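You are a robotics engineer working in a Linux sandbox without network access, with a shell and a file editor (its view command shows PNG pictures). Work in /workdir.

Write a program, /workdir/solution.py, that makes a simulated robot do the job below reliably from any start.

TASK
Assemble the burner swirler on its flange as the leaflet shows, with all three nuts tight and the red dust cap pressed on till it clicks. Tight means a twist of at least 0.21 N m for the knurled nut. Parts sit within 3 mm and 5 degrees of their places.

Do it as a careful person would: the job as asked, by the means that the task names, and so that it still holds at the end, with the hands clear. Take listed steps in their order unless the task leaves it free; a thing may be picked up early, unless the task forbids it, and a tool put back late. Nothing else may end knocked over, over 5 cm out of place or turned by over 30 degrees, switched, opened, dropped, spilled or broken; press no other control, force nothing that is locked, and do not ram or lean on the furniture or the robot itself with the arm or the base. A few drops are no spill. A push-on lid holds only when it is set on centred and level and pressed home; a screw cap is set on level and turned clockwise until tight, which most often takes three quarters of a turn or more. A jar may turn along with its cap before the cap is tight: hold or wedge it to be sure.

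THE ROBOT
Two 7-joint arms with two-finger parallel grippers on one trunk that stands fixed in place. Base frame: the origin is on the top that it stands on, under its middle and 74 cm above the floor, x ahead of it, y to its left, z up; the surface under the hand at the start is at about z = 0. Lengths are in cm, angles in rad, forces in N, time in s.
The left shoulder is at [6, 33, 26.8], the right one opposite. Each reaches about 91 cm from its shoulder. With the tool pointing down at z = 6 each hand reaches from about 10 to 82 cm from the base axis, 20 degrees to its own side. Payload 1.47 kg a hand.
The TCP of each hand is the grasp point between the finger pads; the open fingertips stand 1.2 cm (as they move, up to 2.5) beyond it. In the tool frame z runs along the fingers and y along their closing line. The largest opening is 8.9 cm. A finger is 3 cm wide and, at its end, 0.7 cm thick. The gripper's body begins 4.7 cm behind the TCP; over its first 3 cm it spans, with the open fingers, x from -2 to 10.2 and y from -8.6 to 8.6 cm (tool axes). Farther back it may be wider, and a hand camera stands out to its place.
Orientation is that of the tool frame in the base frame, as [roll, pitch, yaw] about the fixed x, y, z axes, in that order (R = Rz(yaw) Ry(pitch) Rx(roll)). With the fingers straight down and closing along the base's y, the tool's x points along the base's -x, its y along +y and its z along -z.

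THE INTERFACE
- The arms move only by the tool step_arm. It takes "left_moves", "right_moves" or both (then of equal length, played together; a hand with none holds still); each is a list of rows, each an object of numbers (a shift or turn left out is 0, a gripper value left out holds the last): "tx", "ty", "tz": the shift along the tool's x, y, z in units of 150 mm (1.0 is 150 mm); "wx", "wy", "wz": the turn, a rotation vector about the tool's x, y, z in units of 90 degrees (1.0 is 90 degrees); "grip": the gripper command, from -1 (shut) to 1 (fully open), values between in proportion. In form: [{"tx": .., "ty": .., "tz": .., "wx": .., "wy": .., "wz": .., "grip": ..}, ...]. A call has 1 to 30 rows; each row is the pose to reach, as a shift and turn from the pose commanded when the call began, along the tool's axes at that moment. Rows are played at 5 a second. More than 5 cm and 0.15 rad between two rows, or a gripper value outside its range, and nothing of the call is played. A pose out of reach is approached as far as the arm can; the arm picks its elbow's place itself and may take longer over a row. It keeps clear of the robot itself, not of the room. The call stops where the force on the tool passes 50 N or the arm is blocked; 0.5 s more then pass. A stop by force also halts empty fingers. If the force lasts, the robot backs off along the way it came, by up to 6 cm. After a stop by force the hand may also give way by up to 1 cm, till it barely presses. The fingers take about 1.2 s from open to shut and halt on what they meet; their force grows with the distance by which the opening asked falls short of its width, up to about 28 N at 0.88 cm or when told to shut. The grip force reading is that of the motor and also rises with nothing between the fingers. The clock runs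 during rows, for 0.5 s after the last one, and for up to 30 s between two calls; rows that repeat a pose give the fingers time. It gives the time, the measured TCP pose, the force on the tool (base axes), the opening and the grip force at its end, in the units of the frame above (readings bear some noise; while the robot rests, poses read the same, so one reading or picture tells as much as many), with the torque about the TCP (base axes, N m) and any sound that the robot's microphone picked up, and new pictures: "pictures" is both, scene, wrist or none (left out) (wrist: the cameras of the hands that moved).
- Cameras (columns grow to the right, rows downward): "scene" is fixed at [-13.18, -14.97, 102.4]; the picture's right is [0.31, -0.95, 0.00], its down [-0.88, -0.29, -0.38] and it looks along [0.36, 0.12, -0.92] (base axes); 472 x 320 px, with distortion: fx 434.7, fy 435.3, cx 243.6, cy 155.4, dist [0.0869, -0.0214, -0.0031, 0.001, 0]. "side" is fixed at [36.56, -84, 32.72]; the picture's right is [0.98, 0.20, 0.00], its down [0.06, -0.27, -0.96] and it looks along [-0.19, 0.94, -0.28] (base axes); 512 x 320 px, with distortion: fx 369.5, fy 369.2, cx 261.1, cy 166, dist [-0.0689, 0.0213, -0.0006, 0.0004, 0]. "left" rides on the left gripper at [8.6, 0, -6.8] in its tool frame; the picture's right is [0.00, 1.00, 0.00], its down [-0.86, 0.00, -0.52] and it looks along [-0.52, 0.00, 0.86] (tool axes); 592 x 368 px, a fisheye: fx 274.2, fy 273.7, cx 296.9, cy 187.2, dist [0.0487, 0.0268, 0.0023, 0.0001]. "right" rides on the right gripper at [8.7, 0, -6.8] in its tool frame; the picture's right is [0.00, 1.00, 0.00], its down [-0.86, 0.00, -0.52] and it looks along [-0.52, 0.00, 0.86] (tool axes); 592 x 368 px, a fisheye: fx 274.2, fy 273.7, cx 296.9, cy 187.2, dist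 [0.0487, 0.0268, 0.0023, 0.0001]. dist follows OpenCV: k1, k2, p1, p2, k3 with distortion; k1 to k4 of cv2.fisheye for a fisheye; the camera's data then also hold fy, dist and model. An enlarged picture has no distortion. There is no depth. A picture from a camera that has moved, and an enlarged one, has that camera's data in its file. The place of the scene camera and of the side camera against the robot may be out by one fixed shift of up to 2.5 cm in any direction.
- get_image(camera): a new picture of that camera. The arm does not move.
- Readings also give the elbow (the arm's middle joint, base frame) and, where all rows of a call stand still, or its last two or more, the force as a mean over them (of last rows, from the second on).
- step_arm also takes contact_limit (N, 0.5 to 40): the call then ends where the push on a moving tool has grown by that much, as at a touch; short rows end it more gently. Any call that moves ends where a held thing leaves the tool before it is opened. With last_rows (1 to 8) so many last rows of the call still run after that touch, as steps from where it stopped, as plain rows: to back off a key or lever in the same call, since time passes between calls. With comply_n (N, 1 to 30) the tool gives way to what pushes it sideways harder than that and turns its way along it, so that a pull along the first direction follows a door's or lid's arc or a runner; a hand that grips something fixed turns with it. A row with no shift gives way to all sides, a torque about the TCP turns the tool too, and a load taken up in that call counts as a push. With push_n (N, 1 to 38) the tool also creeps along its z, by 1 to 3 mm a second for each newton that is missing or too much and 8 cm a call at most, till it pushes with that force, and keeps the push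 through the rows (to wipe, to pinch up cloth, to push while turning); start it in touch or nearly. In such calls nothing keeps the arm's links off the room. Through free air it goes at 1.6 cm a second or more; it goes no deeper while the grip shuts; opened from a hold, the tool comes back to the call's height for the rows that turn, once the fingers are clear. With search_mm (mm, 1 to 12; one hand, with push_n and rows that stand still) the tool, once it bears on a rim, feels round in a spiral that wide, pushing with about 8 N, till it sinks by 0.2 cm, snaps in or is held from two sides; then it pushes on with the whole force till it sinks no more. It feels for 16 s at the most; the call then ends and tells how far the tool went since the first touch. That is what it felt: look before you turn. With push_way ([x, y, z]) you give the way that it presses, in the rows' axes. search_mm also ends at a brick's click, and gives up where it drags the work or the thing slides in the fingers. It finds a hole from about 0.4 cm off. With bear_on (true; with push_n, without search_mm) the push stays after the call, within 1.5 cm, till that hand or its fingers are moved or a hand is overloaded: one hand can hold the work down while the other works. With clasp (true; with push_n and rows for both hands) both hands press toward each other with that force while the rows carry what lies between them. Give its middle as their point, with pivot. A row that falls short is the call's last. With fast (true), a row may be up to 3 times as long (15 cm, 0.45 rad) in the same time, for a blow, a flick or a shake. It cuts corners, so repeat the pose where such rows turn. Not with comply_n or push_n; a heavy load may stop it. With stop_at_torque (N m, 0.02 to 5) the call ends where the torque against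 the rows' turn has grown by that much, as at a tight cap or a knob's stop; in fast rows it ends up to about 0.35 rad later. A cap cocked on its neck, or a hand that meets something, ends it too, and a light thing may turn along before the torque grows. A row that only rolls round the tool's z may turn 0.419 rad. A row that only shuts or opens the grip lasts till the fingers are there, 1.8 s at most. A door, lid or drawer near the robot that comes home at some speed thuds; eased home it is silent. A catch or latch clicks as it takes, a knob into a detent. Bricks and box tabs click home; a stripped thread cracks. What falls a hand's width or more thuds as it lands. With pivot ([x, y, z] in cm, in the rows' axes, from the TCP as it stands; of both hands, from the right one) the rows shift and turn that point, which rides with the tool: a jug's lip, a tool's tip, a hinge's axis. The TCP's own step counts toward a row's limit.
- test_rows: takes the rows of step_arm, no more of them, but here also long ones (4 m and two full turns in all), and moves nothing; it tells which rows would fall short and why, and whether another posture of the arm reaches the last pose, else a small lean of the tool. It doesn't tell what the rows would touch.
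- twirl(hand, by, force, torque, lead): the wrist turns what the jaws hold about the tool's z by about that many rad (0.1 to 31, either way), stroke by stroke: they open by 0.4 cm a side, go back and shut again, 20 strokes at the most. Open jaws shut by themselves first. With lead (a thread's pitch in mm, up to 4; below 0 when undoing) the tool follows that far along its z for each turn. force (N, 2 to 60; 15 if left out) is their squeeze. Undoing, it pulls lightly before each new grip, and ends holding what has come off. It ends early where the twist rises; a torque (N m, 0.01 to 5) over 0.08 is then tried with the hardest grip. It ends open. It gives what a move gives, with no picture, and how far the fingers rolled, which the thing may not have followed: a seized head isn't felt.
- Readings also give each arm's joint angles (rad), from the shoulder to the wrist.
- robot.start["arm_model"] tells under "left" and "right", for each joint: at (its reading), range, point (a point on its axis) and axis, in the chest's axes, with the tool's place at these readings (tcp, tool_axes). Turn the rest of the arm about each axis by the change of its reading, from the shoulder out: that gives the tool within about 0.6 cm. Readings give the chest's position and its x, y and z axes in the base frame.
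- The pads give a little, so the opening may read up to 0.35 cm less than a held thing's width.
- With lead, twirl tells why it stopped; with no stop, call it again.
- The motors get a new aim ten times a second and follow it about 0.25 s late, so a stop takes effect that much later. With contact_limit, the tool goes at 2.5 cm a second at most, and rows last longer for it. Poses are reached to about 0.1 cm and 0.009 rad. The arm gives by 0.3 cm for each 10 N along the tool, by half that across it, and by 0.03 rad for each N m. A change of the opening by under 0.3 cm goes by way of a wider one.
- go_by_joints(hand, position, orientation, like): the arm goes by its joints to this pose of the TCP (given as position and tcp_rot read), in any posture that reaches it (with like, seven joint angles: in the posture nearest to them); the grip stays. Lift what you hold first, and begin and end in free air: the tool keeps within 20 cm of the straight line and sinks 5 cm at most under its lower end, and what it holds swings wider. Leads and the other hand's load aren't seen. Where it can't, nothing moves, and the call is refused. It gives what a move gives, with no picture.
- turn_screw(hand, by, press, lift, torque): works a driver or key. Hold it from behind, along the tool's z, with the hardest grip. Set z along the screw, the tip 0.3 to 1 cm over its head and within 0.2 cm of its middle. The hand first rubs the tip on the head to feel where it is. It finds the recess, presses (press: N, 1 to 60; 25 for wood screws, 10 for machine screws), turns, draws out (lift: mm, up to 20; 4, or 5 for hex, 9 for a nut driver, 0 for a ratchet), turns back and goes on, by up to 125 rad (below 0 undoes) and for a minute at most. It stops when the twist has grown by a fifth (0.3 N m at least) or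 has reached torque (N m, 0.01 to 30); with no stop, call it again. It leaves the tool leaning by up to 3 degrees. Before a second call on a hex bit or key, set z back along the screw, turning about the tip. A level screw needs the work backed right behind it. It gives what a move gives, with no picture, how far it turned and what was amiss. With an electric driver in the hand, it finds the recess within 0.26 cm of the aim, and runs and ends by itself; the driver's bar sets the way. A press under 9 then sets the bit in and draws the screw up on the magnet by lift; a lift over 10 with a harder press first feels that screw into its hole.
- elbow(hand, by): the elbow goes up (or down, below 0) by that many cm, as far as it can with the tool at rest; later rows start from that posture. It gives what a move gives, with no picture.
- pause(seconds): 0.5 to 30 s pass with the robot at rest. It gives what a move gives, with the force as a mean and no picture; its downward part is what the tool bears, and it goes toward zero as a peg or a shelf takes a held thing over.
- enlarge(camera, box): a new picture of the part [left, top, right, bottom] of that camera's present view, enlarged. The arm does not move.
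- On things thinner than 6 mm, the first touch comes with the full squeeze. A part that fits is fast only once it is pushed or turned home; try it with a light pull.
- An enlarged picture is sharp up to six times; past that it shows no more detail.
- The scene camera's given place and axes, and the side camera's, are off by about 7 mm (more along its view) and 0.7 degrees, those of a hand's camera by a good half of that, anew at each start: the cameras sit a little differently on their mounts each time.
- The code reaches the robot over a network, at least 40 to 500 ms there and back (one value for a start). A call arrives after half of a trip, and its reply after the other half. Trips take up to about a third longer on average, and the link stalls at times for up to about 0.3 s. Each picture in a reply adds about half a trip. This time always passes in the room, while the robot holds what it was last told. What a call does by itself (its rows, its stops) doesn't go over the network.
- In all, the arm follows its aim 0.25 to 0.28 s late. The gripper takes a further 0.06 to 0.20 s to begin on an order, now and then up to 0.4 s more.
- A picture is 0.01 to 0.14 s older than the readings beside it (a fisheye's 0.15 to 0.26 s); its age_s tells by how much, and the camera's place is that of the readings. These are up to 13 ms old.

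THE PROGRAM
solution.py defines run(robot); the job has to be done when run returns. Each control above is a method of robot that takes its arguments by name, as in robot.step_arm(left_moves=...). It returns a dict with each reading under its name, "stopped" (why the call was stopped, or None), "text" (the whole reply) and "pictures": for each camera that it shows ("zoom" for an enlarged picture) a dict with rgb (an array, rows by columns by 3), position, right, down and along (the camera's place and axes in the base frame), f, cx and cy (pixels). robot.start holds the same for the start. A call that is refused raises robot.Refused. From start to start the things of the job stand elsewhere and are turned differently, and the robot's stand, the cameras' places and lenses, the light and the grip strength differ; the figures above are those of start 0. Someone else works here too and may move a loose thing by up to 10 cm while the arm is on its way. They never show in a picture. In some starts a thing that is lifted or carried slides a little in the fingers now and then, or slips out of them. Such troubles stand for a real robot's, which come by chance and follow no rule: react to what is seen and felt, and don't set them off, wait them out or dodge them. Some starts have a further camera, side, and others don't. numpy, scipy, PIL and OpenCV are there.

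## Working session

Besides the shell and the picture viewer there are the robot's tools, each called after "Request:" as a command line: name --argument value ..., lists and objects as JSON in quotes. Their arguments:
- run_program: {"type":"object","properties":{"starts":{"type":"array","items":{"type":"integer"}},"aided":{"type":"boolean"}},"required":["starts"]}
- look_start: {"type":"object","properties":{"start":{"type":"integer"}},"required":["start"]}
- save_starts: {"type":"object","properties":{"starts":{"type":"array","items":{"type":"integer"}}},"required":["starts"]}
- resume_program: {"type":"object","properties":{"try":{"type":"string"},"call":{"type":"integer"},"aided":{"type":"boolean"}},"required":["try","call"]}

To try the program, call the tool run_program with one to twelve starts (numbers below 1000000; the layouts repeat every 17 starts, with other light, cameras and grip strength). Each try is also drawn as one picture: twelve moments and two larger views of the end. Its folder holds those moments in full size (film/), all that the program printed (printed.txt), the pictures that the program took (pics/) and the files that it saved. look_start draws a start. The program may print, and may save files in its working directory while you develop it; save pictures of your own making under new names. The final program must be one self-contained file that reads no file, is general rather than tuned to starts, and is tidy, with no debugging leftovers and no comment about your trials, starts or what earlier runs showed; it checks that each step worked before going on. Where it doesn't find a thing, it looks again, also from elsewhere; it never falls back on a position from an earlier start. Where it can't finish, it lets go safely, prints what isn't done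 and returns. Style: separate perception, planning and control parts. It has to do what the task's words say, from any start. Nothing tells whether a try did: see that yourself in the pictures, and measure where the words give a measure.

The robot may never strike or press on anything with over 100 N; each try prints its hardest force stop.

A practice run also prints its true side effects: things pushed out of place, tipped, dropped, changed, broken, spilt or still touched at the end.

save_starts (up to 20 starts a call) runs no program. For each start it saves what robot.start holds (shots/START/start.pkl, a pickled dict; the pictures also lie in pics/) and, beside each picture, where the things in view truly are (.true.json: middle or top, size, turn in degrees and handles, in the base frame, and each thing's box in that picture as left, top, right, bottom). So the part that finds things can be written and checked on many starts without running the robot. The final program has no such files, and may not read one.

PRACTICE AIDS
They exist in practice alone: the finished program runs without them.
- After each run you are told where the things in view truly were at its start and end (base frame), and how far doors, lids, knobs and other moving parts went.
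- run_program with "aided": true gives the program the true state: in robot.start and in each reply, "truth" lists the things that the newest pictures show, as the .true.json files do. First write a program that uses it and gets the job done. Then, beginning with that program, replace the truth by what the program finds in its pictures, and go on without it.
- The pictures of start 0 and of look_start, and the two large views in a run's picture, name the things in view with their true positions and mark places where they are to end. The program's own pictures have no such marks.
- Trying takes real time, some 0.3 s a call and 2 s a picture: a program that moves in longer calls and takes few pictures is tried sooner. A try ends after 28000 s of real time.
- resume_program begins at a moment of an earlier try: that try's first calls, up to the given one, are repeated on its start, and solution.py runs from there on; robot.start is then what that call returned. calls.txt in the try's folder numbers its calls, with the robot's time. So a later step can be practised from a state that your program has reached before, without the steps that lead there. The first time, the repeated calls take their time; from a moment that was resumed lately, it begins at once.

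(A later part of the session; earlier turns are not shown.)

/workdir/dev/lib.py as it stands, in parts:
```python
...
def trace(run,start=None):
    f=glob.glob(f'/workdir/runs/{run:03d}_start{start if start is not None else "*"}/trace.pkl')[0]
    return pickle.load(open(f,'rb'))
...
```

```bash
cd /workdir && f(){ sed 's/stopped in row.*//' | cut -c1-150; }; sed -n '/== vane/,/== nozzle/p' runs/024_start2/trace.txt | grep -v "centred\|STOPPED step" | f | tail -42; echo ----10; sed -n '/== hub/,/== nozzle/p' runs/024_start10/trace.txt | f | head -16; echo ---7; grep -B14 -A3 "left the fingers" runs/024_start7/trace.txt | f
```

```text
 171.7 == vane: right at [24.37 35.49] tilt 0 heading 16 cost 2.3 1.0 call 93
 193.7   see #27 sight/come_down q=0.95 d=[-0.2  -0.12  0.  ] yaw 0.019 lean 0.000
 198.0   see #28 sight/come_down q=0.95 d=[-0.01 -0.03  0.  ] yaw -0.001 lean 0.000
 201.0   come_down by -3.07 limit 5 -> ok [24.31 35.32  5.67] F [0.1 0.  0. ]
 202.4   shut 0.48 26.6
 203.6   see #29 take/fit_one q=0.80 d=[-0.01 -0.    0.  ] yaw 0.001 lean 0.000
 213.3   see #30 sight_load/line_up q=0.99 d=[-0.    0.03  0.01] yaw 0.000 lean 0.006
 213.3   see #30 sight/line_up q=0.94 d=[ 0.04 -0.05  0.  ] yaw 0.002 lean 0.000
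 219.9   see #31 sight_load/line_up q=0.96 d=[-0.01  0.   -0.01] yaw -0.005 lean 0.004
 219.9   see #31 sight/line_up q=0.88 d=[-0.01  0.02  0.  ] yaw 0.001 lean 0.000
 225.2   push_home by -1.27 limit 5 -> stop [32.09 24.78  5.51] F [0.1 0.3 0.9]
 226.5   home over 0.02 off [0.01 0.02] F [-0.3 -0.3 -0.2] w 0.48
 230.8   see #32 check_seated/put q=1.00 d=[-0.01  0.03  0.11] yaw 0.009 lean 0.027
 230.8 == vane: right at [29.95 35.23] tilt 12 heading 17 cost 1.0 0.9 call 124
 238.3   see #33 sight/come_down q=0.98 d=[ 0.03 -0.08  0.  ] yaw -0.003 lean 0.000
 242.7   see #34 sight/come_down q=0.94 d=[-0.03  0.01  0.  ] yaw 0.001 lean 0.000
 245.7   come_down by -2.92 limit 5 -> ok [29.51 35.03  5.69] F [-0.3 -0.9  0.7]
 247.3   shut 0.48 26.3
 248.5   see #35 take/fit_one q=0.86 d=[-0.01 -0.02  0.  ] yaw -0.002 lean 0.000
 255.4   see #36 sight_load/line_up q=0.94 d=[-0.01 -0.   -0.04] yaw -0.004 lean 0.010
 255.4   see #36 sight/line_up q=0.97 d=[-0.13  0.02  0.  ] yaw -0.000 lean 0.000
 262.3   see #37 sight_load/line_up q=0.97 d=[ 0.   -0.01  0.05] yaw -0.002 lean 0.004
 262.3   see #37 sight/line_up q=0.88 d=[0.   0.06 0.  ] yaw -0.000 lean 0.000
 267.3   push_home by -1.30 limit 5 -> ok [28.17 15.75  5.54] F [-0.1 -1.2  2.4]
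 268.5   home over 0.02 off [0.   0.03] F [ 0.4 -0.5  2.2] w 0.48
 272.5   see #38 check_seated/put q=1.00 d=[-0.04 -0.11  0.28] yaw 0.012 lean 0.004
 272.5 FAILED-RAISED the vane does not sit in its place ['check_seated', 'put', 'fit_one', 'assemble']
 274.3 == hub cone: left at [ 4.5 45.5] tilt -20 heading 90 cost 3.5 1.3 call 153
 283.2   see #39 sight/come_down q=0.95 d=[ 0.2  -0.31  0.  ] yaw 0.000 lean 0.000
 287.4   see #40 sight/come_down q=0.91 d=[ 0.   -0.11  0.  ] yaw 0.000 lean 0.000
 293.9   come_down by -3.57 limit 5 -> ok [ 4.6  45.55  3.07] F [-0.5  0.8  0.2]
 296.2   shut 3.31 28.1
 297.4   see #41 take/fit_one q=0.82 d=[ 0.03 -0.13  0.  ] yaw 0.000 lean 0.000
 300.4 FAILED-RAISED the hub cone has left the fingers ['__init__', 'check_load', 'play', 'move']
 320.6 == hub cone: right at [23.1  6.5] tilt 0 heading 90 cost 7.6 1.0 call 184
 330.4   see #46 sight/come_down q=0.35 d=[0.83 0.42 0.  ] yaw 0.000 lean 0.000
 330.4 FAILED-RAISED the hub cone is not where it was ['__init__', 'sight', 'come_down', 'take']
 354.1 FAILED-RAISED no hand can bring the hub cone to its place ['plan_transfer', 'fit_one', 'assemble', 'run']
 354.1 == nozzle: left at [20.7 77.6] tilt -20 heading -90 cost 1.4 1.2 call 203
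----10
 257.6 == hub cone: left at [36.92 41.79] tilt 0 heading -1 cost 0.9 2.2 call 149
 262.8   see #39 sight/come_down q=0.90 d=[ 0.05 -0.1   0.  ] yaw 0.000 lean 0.000
 266.4   see #40 sight/come_down q=0.85 d=[-0.02 -0.    0.  ] yaw 0.000 lean 0.000
 266.4   centred [ 0.01 -0.03] calls 0
 269.4   come_down by -3.54 limit 5 -> ok [36.95 41.71  3.11] F [ 0.4  0.  -0.2]
 270.7   shut 3.36 27.5
 271.9   see #41 take/fit_one q=0.85 d=[-0.06 -0.01  0.  ] yaw 0.000 lean 0.002
 274.3 FAILED-RAISED the hub cone has left the fingers ['__init__', 'check_load', 'play', 'move']
 275.1 STOPPED step_arm 
 293.1 == hub cone: left at [36.96 45.61] tilt 0 heading -136 cost 1.2 2.3 call 176
 298.5   see #46 sight/come_down q=0.87 d=[ 0.04 -0.01  0.  ] yaw 0.000 lean 0.000
 302.2   see #47 sight/come_down q=0.86 d=[0.01 0.04 0.  ] yaw 0.000 lean 0.000
 304.3   centred [0.05 0.02] calls 2
 307.1   come_down by -3.57 limit 5 -> ok [37.14 45.67  3.  ] F [1.  0.2 0.9]
 308.4   shut 3.31 28.0
 309.5   see #48 take/fit_one q=0.89 d=[-0.    0.01  0.  ] yaw 0.000 lean 0.000
---7
 754.0   stroke 3.28/0.41 lim 0.12 turned 3.28  [20.33 10.46  8.53] F [-4.3  0.   2.2] M 0.01 w 2.81
 764.5   stroke 3.28/0.41 lim 0.12 turned 3.28  [20.38 10.41  8.55] F [ 0.2 -1.4  2.3] M 0.05 w 2.74
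 772.1   stroke 3.28/0.41 lim 0.12 turned 1.83 STOP [20.32 10.42  8.6 ] F [0.3 1.  0.8] M -0.06 w 2.76
 781.7   stroke 1.64/0.41 lim 0.32 turned 0.95 STOP [20.37 10.37  8.56] F [-0.2 -0.7 -0.2] M -0.06 w 2.78
 788.5   stroke 1.64/0.41 lim 0.32 turned 1.64  [20.34 10.37  8.58] F [-2.6  1.3 -0.1] M 0.25 w 2.75
 797.2   stroke 0.60/0.03 lim 0.23 turned 0.09 STOP [20.42 10.4   8.6 ] F [-0.1 -1.6  1. ] M -0.14 w 2.73
 802.4   see #80 check_seated/tighten q=0.99 d=[0.03 0.02 0.06] yaw -0.000 lean 0.035
 802.4 == nut: right at [ 15.  -27.1] tilt -28 heading 22 cost 4.0 0.9 call 553
 808.0   see #81 sight/come_down q=0.99 d=[-0.08  0.17  0.  ] yaw 0.000 lean 0.000
 811.6   see #82 sight/come_down q=0.99 d=[ 0.   -0.04  0.  ] yaw 0.000 lean 0.000
 813.7   centred [0.03 0.03] calls 2
 815.6   come_down by -2.19 limit 5 -> ok [ 15.2  -26.84   3.08] F [0.4 0.1 0.3]
 817.0   shut 2.82 28.0
 818.1   see #83 take/fit_one q=0.95 d=[-0.06 -0.04  0.  ] yaw 0.000 lean 0.000
 820.1 FAILED-RAISED the nut has left the fingers ['__init__', 'check_load', 'play', 'move']
 821.0 STOPPED step_arm 
 839.6 == nut: right at [ 14.1 -27.1] tilt -28 heading 45 cost 4.4 1.0 call 582
 845.6   see #88 sight/come_down q=0.94 d=[-0.06  0.35  0.  ] yaw 0.000 lean 0.000
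```

```bash
cd /workdir && for s in 0 1 5 7 10 13 3; do echo "-- $s"; grep "stroke\|== tighten" runs/024_start$s/trace.txt | awk '/== tighten/{if(n)print "   ("n" free)"; n=0; print; next} /3.28\/0.41/ && !/STOP/{n++; next} {if(n)print "   ("n" free)"; n=0; print}' | cut -c1-120; done
```

```text
-- 0
 434.9 == tighten: left roll 1.6 cost 0.6 call 273
   (11 free)
 551.1   stroke 3.28/0.41 lim 0.12 turned 1.84 STOP [22.06 -1.24  8.59] F [ 1.6 -1.  -0.6] M -0.08 w 2.78
 557.8   stroke 1.64/0.41 lim 0.32 turned 1.64  [21.96 -1.16  8.62] F [0.1 0.1 0.4] M 0.09 w 2.83
 566.6   stroke 1.64/0.41 lim 0.32 turned 1.64  [21.98 -1.19  8.56] F [1.6 2.8 1.4] M 0.05 w 2.79
 577.0   stroke 0.60/0.03 lim 0.23 turned 0.28 STOP [21.91 -1.23  8.64] F [-0.9 -0.1 -0.1] M -0.05 w 2.75
 626.9 == tighten: right roll 1.6 cost 0.8 call 405
-- 1
 461.9 == tighten: right roll 1.6 cost 0.7 call 267
   (11 free)
 598.1   stroke 3.28/0.41 lim 0.12 turned 1.76 STOP [28.64 12.36  8.56] F [ 2.5  2.  -0.5] M -0.04 w 2.77
 605.8   stroke 1.64/0.41 lim 0.32 turned 1.46 STOP [28.49 12.29  8.52] F [-0.6  1.7 -0.4] M -0.08 w 2.74
 614.5   stroke 1.64/0.41 lim 0.32 turned 0.66 STOP [28.47 12.22  8.63] F [ 0.6 -0.2  0. ] M -0.06 w 2.79
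 620.5   stroke 0.60/0.03 lim 0.23 turned 0.02 STOP [28.47 12.27  8.61] F [ 1.5 -0.3  0.2] M -0.20 w 2.80
 684.5 == tighten: left roll 1.6 cost 0.7 call 412
-- 5
 486.2 == tighten: left roll 1.6 cost 0.5 call 258
   (11 free)
 637.0   stroke 3.28/0.41 lim 0.12 turned 1.83 STOP [35.45 21.91  8.52] F [-0.6 -1.   0.8] M -0.07 w 2.75
 645.4   stroke 1.64/0.41 lim 0.32 turned 1.64  [35.49 21.88  8.57] F [1.3 0.  0.6] M 0.25 w 2.80
 653.4   stroke 1.64/0.41 lim 0.32 turned 0.68 STOP [35.44 21.91  8.64] F [1.4 1.5 0.2] M -0.11 w 2.77
 666.4   stroke 0.60/0.03 lim 0.23 turned 0.32 STOP [35.51 21.95  8.61] F [-0.3  0.3  0.4] M -0.11 w 2.76
 721.6 == tighten: left roll 1.6 cost 0.9 call 399
   (11 free)
 864.2   stroke 3.28/0.41 lim 0.12 turned 1.81 STOP [35.07  7.98  8.61] F [ 2.2 -1.5 -0.6] M -0.04 w 2.76
 872.0   stroke 1.64/0.41 lim 0.32 turned 0.52 STOP [35.    8.11  8.67] F [-0.1  1.4 -1.4] M -0.03 w 2.76
 879.7   stroke 1.64/0.41 lim 0.32 turned 0.55 STOP [35.01  8.12  8.67] F [-0.2 -0.4  0. ] M -0.02 w 2.77
 887.9   stroke 0.60/0.03 lim 0.23 turned 0.09 STOP [34.99  8.12  8.55] F [-1.2  1.  -0.4] M -0.13 w 2.76
 944.6 == tighten: right roll 1.6 cost 0.8 call 531
-- 7
 461.6 == tighten: left roll 1.6 cost 0.5 call 306
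   (11 free)
 581.5   stroke 3.28/0.41 lim 0.12 turned 1.85 STOP [32.87 16.46  8.57] F [-0.5 -0.3  0.2] M -0.04 w 2.76
 590.4   stroke 1.64/0.41 lim 0.32 turned 1.64  [32.92 16.39  8.59] F [-1.1 -3.2  0.4] M 0.21 w 2.79
 599.5   stroke 1.64/0.41 lim 0.32 turned 1.63  [32.94 16.36  8.57] F [0.5 2.4 1.8] M 0.21 w 2.80
 608.0   stroke 0.60/0.03 lim 0.23 turned 0.01 STOP [32.9  16.46  8.58] F [-1.6 -0.3  0. ] M -0.08 w 2.76
 650.2 == tighten: right roll 1.6 cost 0.9 call 447
   (11 free)
 772.1   stroke 3.28/0.41 lim 0.12 turned 1.83 STOP [20.32 10.42  8.6 ] F [0.3 1.  0.8] M -0.06 w 2.76
 781.7   stroke 1.64/0.41 lim 0.32 turned 0.95 STOP [20.37 10.37  8.56] F [-0.2 -0.7 -0.2] M -0.06 w 2.78
 788.5   stroke 1.64/0.41 lim 0.32 turned 1.64  [20.34 10.37  8.58] F [-2.6  1.3 -0.1] M 0.25 w 2.75
 797.2   stroke 0.60/0.03 lim 0.23 turned 0.09 STOP [20.42 10.4   8.6 ] F [-0.1 -1.6  1. ] M -0.14 w 2.73
 898.2 == tighten: right roll 1.6 cost 0.9 call 616
-- 10
 452.5 == tighten: left roll 1.6 cost 0.9 call 296
   (11 free)
 574.7   stroke 3.28/0.41 lim 0.12 turned 1.79 STOP [35.55  7.87  8.54] F [ 0.  -0.2 -0.6] M -0.22 w 2.79
 581.4   stroke 1.64/0.41 lim 0.32 turned 1.24 STOP [35.5   7.92  8.57] F [-1.1 -0.1  0.8] M -0.07 w 2.72
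 591.0   stroke 1.64/0.41 lim 0.32 turned 1.64 STOP [35.55  7.85  8.6 ] F [0.  0.6 0.1] M -0.02 w 2.75
 597.2   stroke 0.60/0.03 lim 0.23 turned 0.02 STOP [35.48  7.89  8.69] F [0.4 0.9 0.2] M -0.16 w 2.76
 633.8 == tighten: left roll 1.6 cost 1.2 call 433
-- 13
 478.1 == tighten: right roll 1.6 cost 0.8 call 291
   (11 free)
 604.4   stroke 3.28/0.41 lim 0.12 turned 1.83 STOP [27.73 13.75  8.56] F [ 0.8  2.  -0.3] M -0.07 w 2.78
 615.1   stroke 1.64/0.41 lim 0.32 turned 1.64  [27.54 13.75  8.62] F [ 0.1 -0.9 -0.8] M -0.01 w 2.74
 622.8   stroke 1.64/0.41 lim 0.32 turned 1.64  [27.62 13.77  8.58] F [ 0.7  0.6 -0.7] M 0.04 w 2.75
 631.2   stroke 0.60/0.03 lim 0.23 turned 0.16 STOP [27.57 13.78  8.59] F [-0.1 -0.2  0.4] M 0.01 w 2.77
 706.1 == tighten: left roll 1.6 cost 0.8 call 431
   (11 free)
 834.7   stroke 3.28/0.41 lim 0.12 turned 1.82 STOP [36.99 23.91  8.6 ] F [0.4 0.7 0.5] M -0.01 w 2.77
 842.5   stroke 1.64/0.41 lim 0.32 turned 1.64  [37.   23.89  8.57] F [-0.3  0.  -0.2] M 0.06 w 2.75
 850.5   stroke 1.64/0.41 lim 0.32 turned 1.64  [37.03 23.82  8.64] F [-0.2 -0.9  0. ] M 0.08 w 2.77
 859.6   stroke 0.60/0.03 lim 0.23 turned 0.23 STOP [36.98 23.94  8.62] F [ 0.4  0.2 -0.5] M -0.13 w 2.75
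 902.7 == tighten: left roll 1.6 cost 1.4 call 562
   (11 free)
1032.4   stroke 3.28/0.41 lim 0.12 turned 1.86 STOP [41.12 10.7   8.59] F [ 0.8 -1.   0.2] M -0.04 w 2.73
1040.1   stroke 1.64/0.41 lim 0.32 turned 1.64  [41.11 10.69  8.61] F [-0.4 -0.7 -0.2] M 0.18 w 2.83
1049.7   stroke 1.64/0.41 lim 0.32 turned 1.64  [41.07 10.72  8.66] F [ 0.8 -1.   0.1] M 0.17 w 2.82
1062.3   stroke 0.60/0.03 lim 0.23 turned 0.33 STOP [41.2  10.78  8.61] F [0.4 1.  0.3] M -0.10 w 2.77
-- 3
 463.2 == tighten: right roll 1.6 cost 0.7 call 274
   (11 free)
 603.4   stroke 3.28/0.41 lim 0.12 turned 1.81 STOP [27.47  8.47  8.59] F [3.  1.3 0.1] M -0.03 w 2.72
 613.8   stroke 1.64/0.41 lim 0.32 turned 1.28 STOP [27.4   8.45  8.56] F [-1.2  0.2  0.3] M -0.10 w 2.81
 620.9   stroke 1.64/0.41 lim 0.32 turned 0.90 STOP [27.39  8.56  8.57] F [-1.9  1.4  0.4] M -0.12 w 2.78
 630.8   stroke 0.60/0.03 lim 0.23 turned 0.02 STOP [27.39  8.46  8.51] F [-2.6 -0.6 -0.1] M -0.15 w 2.76
 685.6 == tighten: right roll 1.6 cost 0.7 call 419
   (11 free)
 818.8   stroke 3.28/0.41 lim 0.12 turned 1.88 STOP [38.39 16.86  8.61] F [-1.4  0.9 -0.8] M -0.13 w 2.76
 827.2   stroke 1.64/0.41 lim 0.32 turned 0.88 STOP [38.4  16.87  8.61] F [ 0.3 -0.8  0.5] M -0.10 w 2.79
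 834.9   stroke 1.64/0.41 lim 0.32 turned 0.92 STOP [38.41 16.83  8.63] F [-0.2 -1.7  1.3] M -0.14 w 2.79
 845.1   stroke 0.60/0.03 lim 0.23 turned 0.02 STOP [38.49 16.83  8.63] F [ 0.3 -0.4 -0.2] M -0.18 w 2.77
 900.6 == tighten: right roll 1.6 cost 0.9 call 553
   (11 free)
1053.8   stroke 3.28/0.41 lim 0.12 turned 1.85 STOP [25.74 22.3   8.58] F [ 1.8  1.7 -0.3] M -0.03 w 2.75
1064.9   stroke 1.64/0.41 lim 0.32 turned 1.09 STOP [25.67 22.28  8.58] F [-1.   1.7  1. ] M -0.13 w 2.76
1072.4   stroke 1.64/0.41 lim 0.32 turned 1.63  [25.66 22.2   8.55] F [-0.4 -0.3  1.4] M 0.17 w 2.81
1079.5   stroke 0.60/0.03 lim 0.23 turned 0.02 STOP [25.68 22.22  8.64] F [-0.5  0.2  0.3] M -0.21 w 2.80
```

```bash
cd /workdir && grep -il twirl runs/0{07,08,09,10,11,12,13,14,15}_*/calls.txt; for r in $(grep -il twirl runs/0*/calls.txt); do d=$(dirname $r); echo "== $d"; grep -n "twirl" $d/solution.py | cut -c1-220; grep -B1 twirl $r | tr '\n' ';' | cut -c1-400; echo; grep -i "twirl\|rolled" $d/printed.txt | cut -c1-330 | head -8; done
cat > tmp/t.py <<'EOF'
import sys; sys.path.insert(0,'dev')
from lib import *
for s in (0,1,3,5,7,10,13):
    d=trace(24,s); last=None
    for i,e in enumerate(d['log']):
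        if e['by'][0]=='check_seated' and e['things'][0][2][-1][0]=='nut':
            p=e['fits'][0][1][:3,3]
            t=[t for t in e['truth'] if 'nut' in t['name'] and np.linalg.norm(np.array(t['centre'][:2])-p[:2])<1]
            fl=[t['yaw'] for t in e['truth'] if 'flange' in t['name']]
            if t and e['by'][1]=='put': last=(t[0],fl)
            elif t: print(s,'set on',last[0]['yaw'],last[0]['centre'][2],'tight',t[0]['yaw'],t[0]['centre'][2],'turned',(last[0]['yaw']-t[0]['yaw'])%360,last[1],fl)
EOF
python3 tmp/t.py
```

```text
runs/008_start15/calls.txt
runs/009_start15/calls.txt
runs/010_start15/calls.txt
runs/011_start15/calls.txt
runs/012_start15/calls.txt
runs/013_start15/calls.txt
runs/014_start15/calls.txt
runs/015_start15/calls.txt
== runs/008_start15
15:        r=b.take(robot.twirl(hand=h,by=6.28,force=15,torque=0.25,lead=1.25)); b.say(h,'twirl',r); print(r['text'])
17:        r=b.take(robot.twirl(hand=h,by=31,force=15,torque=0.25,lead=1.25)); b.say(h,'twirl',r)
229 307.0 s pause;230 335.5 s twirl;--;232 336.9 s enlarge;233 400.7 s twirl;

twirl      t=335.5 p=[33.13, 8.48, 9.3] rot=[-3.138, 0.005, 0.497] F=[0.3, 0.5, 0.1] M=[0.0, 0.05, -0.01] w=4.16 gf=0.0 None [('fingers rolled', 6.283), ('strokes', 4)]
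fingers rolled: 6.283
twirl      t=400.7 p=[33.16, 8.5, 8.96] rot=[-3.131, 0.007, -1.78] F=[0.1, 0.6, 0.2] M=[-0.02, 0.0, -0.02] w=4.16 gf=0.0 None [('fingers rolled', 17.977), ('strokes', 7)]
== runs/009_start15
9:            r=b.take(robot.twirl(hand=h,by=31,force=15,torque=0.25,lead=1.25)); b.say(h,'twirl',r); print(r['text'][-250:])
229 306.8 s pause;230 335.3 s twirl;--;232 336.7 s enlarge;233 400.5 s twirl;--;235 401.9 s enlarge;236 471.4 s twirl;

twirl      t=471.4 p=[33.22, 8.51, 8.76] rot=[-3.131, -0.005, 0.918] F=[-0.1, 0.0, -0.1] M=[-0.02, 0.01, 0.02] w=4.21 gf=0.1 the twist at the wrist rose to the torque asked for [('fingers rolled', 13.666), ('strokes', 7)]
fingers rolled: 13.666
== runs/010_start15
229 306.8 s pause;230 335.3 s twirl;--;232 336.7 s enlarge;233 400.5 s twirl;--;235 401.9 s enlarge;236 471.4 s twirl;

== runs/011_start15
229 306.8 s pause;230 335.3 s twirl;--;232 336.7 s enlarge;233 400.5 s twirl;--;235 401.9 s enlarge;236 471.4 s twirl;

== runs/012_start15
23:            r=b.take(robot.twirl(hand=h,by=4,force=60,torque=0.4)); print('twirl',r['stopped'],r['fingers rolled'],r['strokes'],ang())
24:            r=b.take(robot.twirl(hand=h,by=4,force=60,torque=0.3)); print('twirl',r['stopped'],r['fingers rolled'],r['strokes'],ang())
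25:            r=b.take(robot.twirl(hand=h,by=4,force=60,torque=0.27)); print('twirl',r['stopped'],r['fingers rolled'],r['strokes'],ang())
229 306.8 s pause;230 335.3 s twirl;--;232 336.7 s enlarge;233 400.5 s twirl;--;235 401.9 s enlarge;236 471.4 s twirl;--;378 707.2 s step_arm;379 717.3 s twirl;380 717.5 s get_image;381 748.5 s twirl;382 748.8 s get_image;383 774.7 s twirl;--;422 836.1 s step_arm;423 846.2 s twirl;424 846.4 s get_image;425 870.7 s twirl;426 870.9 s get_image;427 900.0 s twirl;

twirl None 3.997 2 [-75.0, 128.0]
twirl None 3.997 3 [-75.0, 127.0]
twirl the twist at the wrist rose to the torque asked for 0.559 2 [-75.0, 127.0]
twirl None 3.997 2 [-75.0, 127.0]
twirl the twist at the wrist rose to the torque asked for 0.017 2 [-75.0, 127.0]
twirl the twist at the wrist rose to the torque asked for 3.665 4 [-75.0, 126.0]
== runs/013_start15
229 306.8 s pause;230 335.3 s twirl;--;232 336.7 s enlarge;233 400.5 s twirl;--;235 401.9 s enlarge;236 471.4 s twirl;

== runs/014_start15
229 306.8 s pause;230 335.3 s twirl;--;232 336.7 s enlarge;233 400.5 s twirl;--;235 401.9 s enlarge;236 471.4 s twirl;

== runs/015_start15
229 306.8 s pause;230 335.3 s twirl;--;232 336.7 s enlarge;233 400.5 s twirl;--;235 401.9 s enlarge;236 471.4 s twirl;

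0 set on 91.0 7.2 tight 71.0 6.4 turned 20.0 [82.0] [82.0]
1 set on -119.0 7.2 tight -139.0 6.4 turned 20.0 [-133.0] [-133.0]
3 set on -166.0 7.2 tight 171.0 6.4 turned 23.0 [-83.0] [-83.0]
3 set on -47.0 7.2 tight -69.0 6.4 turned 22.0 [-83.0] [-83.0]
5 set on 65.0 7.2 tight 52.0 6.4 turned 13.0 [88.0] [88.0]
7 set on -161.0 7.2 tight 178.0 6.4 turned 21.0 [-94.0] [-94.0]
10 set on 162.0 7.2 tight 140.0 6.4 turned 22.0 [49.0] [49.0]
13 set on -164.0 7.2 tight 175.0 6.4 turned 21.0 [-133.0] [-133.0]
13 set on 112.0 7.2 tight 91.0 6.4 turned 21.0 [-133.0] [-133.0]
```

```bash
cd /workdir && grep -h "nut" runs/007_start15/printed.txt runs/008_start15/printed.txt | cut -c1-200 | tail -8; for r in 010 011 012 013 014; do echo "== $r"; sed -n '/^def run/,$p' runs/${r}_start15/solution.py | head -34 | cut -c1-200 | grep -v "^ *$" | head -$([ $r = 010 -o $r = 013 ] && echo 30 || echo 0); cut -c1-170 runs/${r}_start15/printed.txt | head -24; done
```

```text
found nut [ 47.092 -20.307] 1.362337948048756
== 010
def run(robot):
    b=X(robot)
    try:
        h='right'
        S=pol(8,FY+np.pi/2+2*np.pi/3)
        b.g(h,0)
        for tq in (0.2,0.3,0.3,0.4):
            rows=[dict(wz=0.04*(k+1)/(np.pi/2)) for k in range(20)]
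            r=b.take(robot.step_arm(right_moves=rows,stop_at_torque=tq)); b.say(h,'tight %.2f'%tq,r); print(r['text'][-300:].replace('\n',' | '))
            b.say(h,'pause',b.take(robot.pause(seconds=1))); print(b.last.get('right_mean force'))
            b.g(h,3.5); b.g(h,0)
        b.g(h,3.5)
        b.rel(h,[*S,16],b.pose(h)[1])
        b.go(h,[16.6,11.8,14],0)
        c=b.find(h,'nut',[16.6,11.8])
        b.go(h,[30,-29.3,12],0); b.wait(h); b.look(h,[35.4,-29.3,1],5,'cap')
        b.go(h,[35.4,-29.3,10],1.5); b.wait(h); b.look(h,[35.4,-29.3,1],5,'cap')
        b.go(h,[35.4,-29.3,10],-1.5); b.wait(h); b.look(h,[35.4,-29.3,1],5,'cap')
    finally: b.save()
grip       t=595.2 p=[29.48, 21.82, 8.85] rot=[-3.14, 0.002, 1.122] F=[0.3, 0.3, 0.1] M=[-0.02, -0.02, 0.03] w=2.78 gf=21.8 None []
tight 0.20 t=596.4 p=[29.48, 21.82, 8.84] rot=[-3.14, 0.001, 1.084] F=[-0.1, -0.7, 0.4] M=[-0.01, 0.01, -0.1] w=2.78 gf=21.7 stopped in row 3 (right hand): the torque gre
 [11.66, -13.08, 48.18] | right joints allow a turn about the tool's z of: [3.491, -3.665] | chest position: [-0.01, -0.01, 26.8] | chest axes: [[1.0, 0.0, 0.0], [0.0, 1.
pause      t=598.2 p=[29.48, 21.82, 8.84] rot=[-3.14, 0.002, 1.086] F=[-1.3, 1.1, -0.3] M=[-0.04, -0.02, 0.04] w=2.78 gf=21.8 None []
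[0.06, -0.03, -0.02]
grip       t=599.5 p=[29.48, 21.82, 8.84] rot=[-3.14, 0.002, 1.086] F=[0.5, -0.7, 0.2] M=[0.01, -0.01, -0.03] w=3.48 gf=0.0 None []
grip       t=600.8 p=[29.48, 21.82, 8.84] rot=[3.142, 0.002, 1.086] F=[-0.5, 0.2, 0.6] M=[-0.02, -0.06, 0.02] w=2.75 gf=21.7 None []
tight 0.30 t=607.6 p=[29.49, 21.84, 8.82] rot=[3.138, 0.004, 0.29] F=[-0.3, -2.6, -0.2] M=[-0.02, 0.05, 0.14] w=2.75 gf=21.6 None []
75 | right_finger_force: 21.6 | right_joint angles: [1.449, 0.606, -0.344, 1.649, 0.241, 0.934, 0.726] | right_elbow: [10.12, -12.56, 47.97] | right joints allow a turn a
pause      t=609.3 p=[29.5, 21.83, 8.82] rot=[3.138, 0.003, 0.286] F=[-0.5, -4.2, 1.3] M=[-0.04, 0.02, 0.07] w=2.75 gf=22.0 None []
[0.08, -3.34, 0.67]
grip       t=610.4 p=[29.44, 21.86, 8.84] rot=[3.138, 0.003, 0.286] F=[0.7, -0.7, 0.1] M=[0.0, 0.0, 0.0] w=3.5 gf=0.1 None []
grip       t=611.8 p=[29.46, 21.81, 8.83] rot=[3.136, 0.005, 0.288] F=[0.3, -1.3, 0.6] M=[-0.11, 0.03, 0.03] w=2.76 gf=22.1 None []
tight 0.30 t=617.7 p=[29.43, 21.82, 8.82] rot=[3.138, 0.002, -0.508] F=[0.6, 0.7, -0.2] M=[-0.03, 0.04, 0.19] w=2.76 gf=21.8 None []
: 2.76 | right_finger_force: 21.8 | right_joint angles: [1.574, 0.639, -0.503, 1.648, 0.363, 0.953, 1.45] | right_elbow: [8.35, -11.6, 47.76] | right joints allow a turn 
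pause      t=619.4 p=[29.44, 21.82, 8.82] rot=[3.138, 0.004, -0.511] F=[-0.9, -0.1, 0.5] M=[-0.12, -0.05, 0.13] w=2.76 gf=22.0 None []
[0.14, 0.73, 0.37]
grip       t=620.5 p=[29.44, 21.81, 8.81] rot=[3.138, 0.004, -0.511] F=[0.6, 0.8, -0.1] M=[0.01, 0.0, 0.0] w=3.45 gf=0.1 None []
grip       t=621.9 p=[29.43, 21.82, 8.82] rot=[3.14, 0.003, -0.51] F=[-1.4, -1.0, 0.8] M=[0.04, -0.03, 0.0] w=2.75 gf=21.7 None []
tight 0.40 t=628.2 p=[29.46, 21.82, 8.85] rot=[3.138, 0.002, -1.306] F=[0.2, 0.0, 0.1] M=[0.01, 0.03, 0.15] w=2.75 gf=21.9 None []
2.75 | right_finger_force: 21.9 | right_joint angles: [1.693, 0.686, -0.66, 1.641, 0.489, 0.986, 2.173] | right_elbow: [6.44, -11.04, 46.91] | right joints allow a turn a
pause      t=629.9 p=[29.46, 21.82, 8.85] rot=[3.138, 0.002, -1.309] F=[-0.6, -0.2, 1.3] M=[-0.03, 0.12, 0.04] w=2.75 gf=21.6 None []
[-0.18, -0.12, 0.32]
grip       t=631.6 p=[29.46, 21.82, 8.84] rot=[3.138, 0.002, -1.318] F=[0.5, 0.8, -0.6] M=[-0.03, 0.0, 0.0] w=3.5 gf=0.2 None []
== 011
go         t=641.3 p=[33.17, 8.5, 15.99] rot=[-3.137, -0.002, 1.499] F=[0.4, -0.2, -0.4] M=[0.0, 0.0, 0.0] w=3.46 gf=0.1 None []
grip       t=642.5 p=[33.15, 8.5, 15.99] rot=[-3.138, -0.002, 1.499] F=[0.3, 0.1, 0.3] M=[0.03, -0.03, 0.0] w=3.95 gf=0.1 None []
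[{'name': 'burner flange', 'centre': [35.2, 16.2, 3.5], 'size': [18.8, 18.8, 7.0], 'yaw': -74.0, 'tilt': 0, 'foot_top_z': [0.0, 7.0]}, {'name': 'knurled nut', 'centre': [
servo      t=643.9 p=[33.16, 8.46, 8.61] rot=[3.139, 0.0, 1.497] F=[0.6, -0.1, -0.3] M=[-0.02, 0.02, 0.02] w=3.95 gf=0.0 None []
servo      t=644.9 p=[33.26, 8.49, 8.38] rot=[3.137, -0.002, 1.497] F=[0.5, -0.7, 0.2] M=[0.02, -0.01, -0.01] w=3.95 gf=0.1 None []
servo      t=645.8 p=[33.28, 8.48, 8.59] rot=[-3.138, -0.002, 1.508] F=[0.5, 0.1, 0.4] M=[0.01, 0.01, 0.0] w=3.95 gf=0.0 None []
grip       t=647.3 p=[33.19, 8.51, 8.57] rot=[-3.138, 0.002, 1.506] F=[1.2, -0.3, -0.4] M=[0.02, -0.14, 0.1] w=2.82 gf=22.2 None []
roll 0.04 yaw 1.471 Mz [0.13, -0.02, 0.1] F [0.57, -0.19, 0.11] 2.82 21.6 [[-74.0], [-52.0], [132.0]]
roll 0.04 yaw 1.433 Mz [0.17, 0.06, -0.02] F [0.06, 0.22, 0.33] 2.82 22.2 [[-74.0], [-52.0], [132.0]]
roll 0.04 yaw 1.393 Mz [0.05, 0.07, -0.01] F [-2.84, -0.26, 0.74] 2.79 22.2 [[-74.0], [-52.0], [132.0]]
roll 0.04 yaw 1.352 Mz [0.12, 0.07, 0.07] F [-2.99, -0.31, 0.71] 2.79 22.0 [[-74.0], [-52.0], [132.0]]
roll 0.04 yaw 1.312 Mz [0.17, 0.06, 0.1] F [-0.11, -0.3, 0.43] 2.79 22.0 [[-74.0], [-52.0], [132.0]]
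roll 0.04 yaw 1.273 Mz [0.15, 0.13, 0.16] F [-0.41, 0.24, 2.69] 2.79 22.0 [[-74.0], [-52.0], [132.0]]
roll 0.04 yaw 1.237 Mz [0.26, 0.26, 0.21] F [-0.1, -0.48, 2.93] 2.79 21.3 [[-74.0], [-52.0], [131.0]]
roll 0.04 yaw 1.196 Mz [0.23, 0.08, 0.11] F [0.31, -0.56, 0.01] 2.82 21.6 [[-74.0], [-52.0], [131.0]]
roll 0.04 yaw 1.157 Mz [0.19, 0.04, 0.1] F [0.12, 0.47, 2.76] 2.82 21.8 [[-74.0], [-52.0], [131.0]]
roll 0.04 yaw 1.119 Mz [0.23, 0.17, 0.03] F [0.12, -0.18, 2.75] 2.82 21.7 [[-74.0], [-52.0], [131.0]]
roll -0.05 yaw 1.149 Mz [-0.15, -0.04, 0.0] F [-0.34, 0.09, 3.08] 2.82 22.6 [[-74.0], [-52.0], [131.0]]
roll -0.05 yaw 1.199 Mz [-0.09, 0.0, 0.03] F [-0.33, 2.5, 0.12] 2.82 21.6 [[-74.0], [-52.0], [131.0]]
roll -0.05 yaw 1.25 Mz [-0.16, -0.08, -0.04] F [-0.24, -0.71, 0.19] 2.76 22.0 [[-74.0], [-52.0], [131.0]]
roll -0.05 yaw 1.3 Mz [-0.22, -0.17, 0.01] F [-0.14, 0.4, 0.11] 2.76 22.1 [[-74.0], [-52.0], [132.0]]
roll -0.05 yaw 1.344 Mz [-0.21, -0.07, -0.03] F [-0.18, 0.09, 0.42] 2.76 21.5 [[-74.0], [-52.0], [133.0]]
roll -0.05 yaw 1.4 Mz [-0.16, 0.0, 0.02] F [0.19, 0.36, 0.05] 2.76 21.5 [[-74.0], [-52.0], [136.0]]
roll -0.05 yaw 1.45 Mz [-0.11, -0.07, -0.01] F [-0.79, -2.85, 1.27] 2.76 21.7 [[-74.0], [-52.0], [139.0]]
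== 012
z 8.5
undo roll -1.2 8 {} yaw 1.705 Mz -0.01 2.77 21.5 None [-74.0, -160.0]
 roll 2.4 30 {} yaw -0.201 Mz 0.15 2.77 22.0 None [-74.0, 132.0]
undo roll -1.2 8 {} yaw 1.709 Mz -0.03 2.78 21.8 None [-74.0, -160.0]
 roll 2.4 6 {} yaw -0.194 Mz 0.11 2.81 21.7 None [-74.0, 129.0]
undo roll -1.2 8 {} yaw 1.705 Mz -0.05 2.75 21.6 None [-74.0, -164.0]
 roll 2.4 6 {'fast': True} yaw -0.201 Mz 0.14 2.8 21.5 None [-75.0, 129.0]
undo roll -1.2 8 {} yaw 1.704 Mz -0.18 2.75 21.9 None [-75.0, 129.0]
twirl None 3.997 2 [-75.0, 128.0]
twirl None 3.997 3 [-75.0, 127.0]
twirl the twist at the wrist rose to the torque asked for 0.559 2 [-75.0, 127.0]
z 8.15
undo roll -1.2 8 {} yaw 1.7 Mz -0.26 2.81 21.7 None [-75.0, 127.0]
 roll 2.4 30 {} yaw -0.201 Mz 0.09 2.78 22.2 None [-75.0, 126.0]
undo roll -1.2 8 {} yaw 1.691 Mz -0.22 2.73 22.4 None [-75.0, 127.0]
 roll 2.4 6 {} yaw -0.208 Mz 0.15 2.83 22.2 None [-75.0, 126.0]
undo roll -1.2 8 {} yaw 1.698 Mz -0.22 2.77 21.6 None [-75.0, 127.0]
 roll 2.4 6 {'fast': True} yaw -0.197 Mz 0.0 2.75 21.3 None [-75.0, 127.0]
undo roll -1.2 8 {} yaw 1.697 Mz -0.21 2.78 21.6 None [-75.0, 127.0]
twirl None 3.997 2 [-75.0, 127.0]
twirl the twist at the wrist rose to the torque asked for 0.017 2 [-75.0, 127.0]
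twirl the twist at the wrist rose to the torque asked for 3.665 4 [-75.0, 126.0]
grip       t=901.5 p=[33.09, 8.42, 8.24] rot=[3.138, -0.007, 1.11] F=[-0.7, 0.1, -0.1] M=[-0.02, -0.01, 0.01] w=3.44 gf=0.1 None []
== 013
def run(robot):
    b=X(robot)
    try:
        h='left'
        b.go(h,[32.09,59.24,11],np.radians(20)); c=b.find(h,'ring',[32.09,59.24])
        z=b.pick(h,c,np.radians(20),0.15,5.56,1.6,up=20)
        b.go(h,[*F,17],np.radians(0)); b.wait(h); b.look(h,[*F,10],7,'ringheld')
        v=V(b.log[-1],'tcp')
        b.servo(h,np.array([*F,z+9.6]),down(0)); b.wait(h); b.look(h,[*F,9],5,'ringheld')
        print('want',z+5.4)
        b.rel(h,[*F,z+5.3],down(0),step=.3,tag='insert',contact_limit=8); b.wait(h); b.look(h,[*F,7],5,'ringheld')
        if b.pose(h)[0][2]>z+6:
            r=b.take(robot.step_arm(left_moves=[{}]*5,push_n=10,search_mm=3)); b.say(h,'search',r); print(r['text'][-300:])
            b.wait(h); b.look(h,[*F,7],5,'ringheld')
        b.leave(h,7); b.wait(h); b.look(h,[*F,7],5,'ringon')
        b.go(h,[32.09,59.24,20],np.radians(20))
        h='right'
        b.go(h,[34.8,-29.22,12],0)
        z=b.pick(h,[34.8,-29.22],0,0.3,5.16,1.6,up=20)
        b.go(h,[*F,17],np.radians(30)); b.wait(h); b.look(h,[*F,10],7,'capheld')
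        b.servo(h,np.array([*F,z+9.6]),down(np.radians(30))); b.wait(h); b.look(h,[*F,9],5,'capheld')
        print('want',z+7.5)
        b.rel(h,[*F,z+7.3],down(np.radians(30)),step=.3,tag='insert',contact_limit=6); b.wait(h); b.look(h,[*F,8],5,'capheld')
        for i in range(8):
            r=b.take(robot.step_arm(right_moves=[dict(tz=0.15/15)]*2)); b.say(h,'press',r)
            if r[h+'_force'][2]>32: break
        b.look(h,[*F,8],5,'capheld')
        b.leave(h,7); b.wait(h); b.look(h,[*F,7],5,'capon')
    finally: b.save()
go         t=654.0 p=[32.11, 59.2, 11.01] rot=[3.142, 0.004, 0.347] F=[0.3, -0.7, 0.3] M=[0.0, 0.01, 0.02] w=2.96 gf=0.0 None []
pause      t=655.2 p=[32.12, 59.19, 11.04] rot=[-3.14, 0.0, 0.349] F=[0.4, 0.5, -0.3] M=[-0.03, 0.01, 0.0] w=2.96 gf=0.0 None []
found ring [32.118 59.256] 0.8529601776235989
grip       t=657.2 p=[32.12, 59.19, 11.04] rot=[-3.14, 0.0, 0.349] F=[0.9, -0.3, 0.5] M=[0.01, 0.02, -0.01] w=7.13 gf=0.1 None []
go         t=658.2 p=[32.13, 59.26, 12.07] rot=[-3.14, 0.0, 0.349] F=[0.2, 0.4, -0.2] M=[-0.01, 0.01, -0.01] w=7.13 gf=0.1 None []
servo      t=659.5 p=[32.14, 59.21, 2.14] rot=[-3.14, 0.002, 0.349] F=[0.4, 0.6, 0.2] M=[0.01, 0.02, 0.01] w=7.13 gf=0.0 None []
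servo      t=660.5 p=[32.08, 59.32, 2.33] rot=[-3.14, 0.0, 0.349] F=[0.6, -0.1, 0.8] M=[-0.02, 0.0, -0.03] w=7.13 gf=0.1 None []
servo      t=661.4 p=[32.2, 59.16, 2.32] rot=[-3.14, 0.0, 0.347] F=[0.9, -0.2, 1.1] M=[0.05, 0.02, 0.03] w=7.13 gf=0.0 None []
grip       t=663.5 p=[32.19, 59.2, 2.34] rot=[3.135, -0.004, 0.347] F=[-0.7, 0.6, 0.9] M=[-0.02, 0.01, 0.02] w=5.6 gf=20.8 None []
move       t=665.0 p=[32.0, 59.07, 19.87] rot=[3.14, 0.004, 0.347] F=[-0.3, 0.4, -1.5] M=[0.01, 0.03, 0.03] w=5.6 gf=21.4 None []
go         t=667.6 p=[35.21, 16.2, 17.0] rot=[-3.142, -0.002, -0.002] F=[0.9, 0.2, -0.7] M=[0.01, 0.0, 0.02] w=5.6 gf=21.0 None []
pause      t=668.8 p=[35.25, 16.24, 17.01] rot=[-3.142, -0.002, -0.002] F=[-0.3, -0.3, -0.1] M=[-0.01, 0.01, 0.0] w=5.6 gf=21.3 None []
servo      t=670.3 p=[35.09, 16.15, 12.09] rot=[-3.142, -0.002, -0.002] F=[1.1, -0.3, -0.1] M=[0.02, 0.02, 0.03] w=5.6 gf=21.1 None []
servo      t=671.2 p=[35.25, 16.36, 11.87] rot=[3.141, 0.005, 0.005] F=[0.1, 0.8, 0.0] M=[0.05, 0.03, -0.05] w=5.6 gf=21.0 None []
servo      t=672.2 p=[35.24, 16.22, 11.8] rot=[3.142, 0.003, 0.002] F=[0.1, 0.6, -1.0] M=[-0.03, -0.01, -0.02] w=5.6 gf=21.5 None []
pause      t=673.4 p=[35.25, 16.22, 11.8] rot=[3.142, 0.003, 0.002] F=[-0.1, 0.4, -1.4] M=[-0.02, 0.03, 0.0] w=5.6 gf=21.4 None []
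want 7.703740007987996
insert     t=677.5 p=[35.23, 16.29, 7.91] rot=[3.138, -0.003, 0.0] F=[-1.1, 0.7, 0.1] M=[-0.02, 0.0, -0.01] w=5.58 gf=21.7 stopped in row 14 (left hand): the force on the
pause      t=678.7 p=[35.23, 16.28, 7.91] rot=[3.138, -0.003, 0.0] F=[-0.9, -0.8, 0.8] M=[-0.03, 0.03, -0.01] w=5.58 gf=21.3 None []
grip       t=680.4 p=[35.23, 16.28, 7.91] rot=[3.138, -0.003, 0.0] F=[0.3, -0.2, 1.2] M=[0.01, -0.01, -0.02] w=6.99 gf=0.1 None []
move       t=681.8 p=[35.24, 16.21, 17.84] rot=[-3.138, -0.002, 0.0] F=[-0.5, -0.7, 0.1] M=[0.0, 0.0, 0.0] w=6.99 gf=0.1 None []
pause      t=683.0 p=[35.28, 16.18, 17.85] rot=[-3.136, 0.0, 0.0] F=[0.3, -0.5, 0.4] M=[-0.01, -0.03, 0.01] w=6.99 gf=0.1 None []
go         t=685.8 p=[32.04, 59.24, 19.99] rot=[3.14, 0.002, 0.347] F=[0.7, 0.4, 0.5] M=[0.0, -0.02, 0.04] w=6.99 gf=0.0 None []
go         t=688.4 p=[34.78, -29.24, 12.01] rot=[3.138, -0.004, 0.002] F=[0.2, -0.6, 0.2] M=[0.0, 0.01, -0.01] w=3.46 gf=0.1 None []
== 014
go         t=688.6 p=[34.79, -29.21, 11.96] rot=[-3.138, -0.002, 0.002] F=[0.5, 0.5, -0.3] M=[0.02, -0.01, -0.02] w=3.47 gf=0.0 None []
pause      t=689.8 p=[34.79, -29.22, 11.96] rot=[-3.138, -0.002, -0.002] F=[0.3, 0.1, 0.3] M=[0.03, -0.03, 0.0] w=3.47 gf=0.0 None []
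[np.float64(35.01170459823502), np.float64(-29.176358569437994)]
go         t=691.2 p=[34.96, -29.2, 9.98] rot=[-3.138, 0.0, -0.002] F=[-0.5, -0.5, 0.4] M=[0.02, -0.01, 0.02] w=3.47 gf=0.1 None []
pause      t=692.4 p=[34.95, -29.2, 9.99] rot=[-3.138, -0.002, -0.002] F=[0.2, 0.4, -0.2] M=[-0.03, 0.01, 0.0] w=3.47 gf=0.0 None []
found cap [ 34.816 -29.24 ] 0.7977697744249228
grip       t=694.4 p=[34.95, -29.19, 9.99] rot=[-3.138, -0.002, -0.002] F=[-0.3, -0.1, 0.6] M=[0.01, -0.04, -0.03] w=6.8 gf=0.1 None []
go         t=695.6 p=[34.82, -29.22, 12.03] rot=[-3.138, -0.003, -0.002] F=[-0.6, 0.1, -0.3] M=[0.01, 0.02, 0.04] w=6.8 gf=0.1 None []
servo      t=697.0 p=[34.95, -29.48, 3.06] rot=[3.123, -0.005, -0.005] F=[0.1, -5.7, 13.9] M=[-0.58, -0.05, -0.02] w=7.18 gf=6.9 None []
servo      t=698.0 p=[34.64, -29.1, 2.02] rot=[-3.128, 0.005, 0.007] F=[-0.1, -0.3, 4.1] M=[-0.11, -0.03, -0.05] w=7.08 gf=1.4 None []
servo      t=699.0 p=[34.7, -29.19, 2.47] rot=[-3.141, 0.005, -0.002] F=[-0.2, 0.7, 2.3] M=[-0.04, -0.03, 0.0] w=6.99 gf=0.3 None []
grip       t=704.7 p=[34.78, -29.2, 2.52] rot=[-3.138, -0.002, -0.002] F=[-0.4, -1.4, 4.3] M=[0.01, -0.06, -0.04] w=2.5 gf=15.2 None []
move       t=706.3 p=[34.9, -29.03, 19.89] rot=[3.138, 0.005, 0.0] F=[0.7, 0.5, 0.9] M=[0.02, 0.01, 0.01] w=2.5 gf=15.6 None []
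go         t=709.1 p=[35.3, 16.2, 17.01] rot=[-3.138, 0.002, 0.52] F=[0.5, 1.2, 0.3] M=[-0.05, -0.01, 0.0] w=2.5 gf=15.4 None []
pause      t=710.4 p=[35.29, 16.19, 17.0] rot=[-3.138, 0.002, 0.52] F=[-0.2, 0.1, 0.6] M=[-0.02, 0.02, 0.02] w=2.5 gf=15.2 None []
servo      t=712.6 p=[35.28, 16.26, 12.09] rot=[3.135, -0.004, 0.529] F=[0.5, 0.5, -0.4] M=[-0.01, -0.02, 0.02] w=2.5 gf=15.6 None []
servo      t=713.5 p=[35.07, 16.29, 12.05] rot=[3.14, 0.005, 0.52] F=[-0.2, 0.1, -0.3] M=[-0.01, 0.02, 0.03] w=2.5 gf=15.0 None []
servo      t=714.5 p=[35.25, 16.28, 12.18] rot=[-3.136, 0.0, 0.522] F=[0.1, 0.4, -0.4] M=[0.02, 0.0, 0.01] w=2.5 gf=15.6 None []
pause      t=715.7 p=[35.28, 16.27, 12.17] rot=[-3.136, 0.0, 0.52] F=[-0.1, -0.2, 0.3] M=[-0.04, -0.01, 0.01] w=2.5 gf=15.2 None []
want 10.022140716628286
insert     t=717.8 p=[35.21, 16.29, 11.43] rot=[-3.136, 0.0, 0.529] F=[-0.1, -0.4, 0.9] M=[0.01, 0.05, -0.03] w=2.5 gf=15.2 stopped in row 6 (right hand): the force on th
pause      t=719.0 p=[35.21, 16.31, 11.43] rot=[-3.136, 0.0, 0.529] F=[-0.2, -1.0, 0.6] M=[0.01, 0.02, -0.01] w=2.5 gf=15.2 None []
press      t=720.5 p=[35.22, 16.32, 11.43] rot=[-3.135, 0.0, 0.529] F=[-0.7, -1.0, 1.6] M=[0.03, 0.06, 0.03] w=2.5 gf=15.4 None []
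press      t=721.6 p=[35.22, 16.32, 11.42] rot=[-3.133, 0.0, 0.53] F=[-1.5, -1.8, 5.7] M=[0.01, 0.08, 0.02] w=2.5 gf=15.8 None []
```

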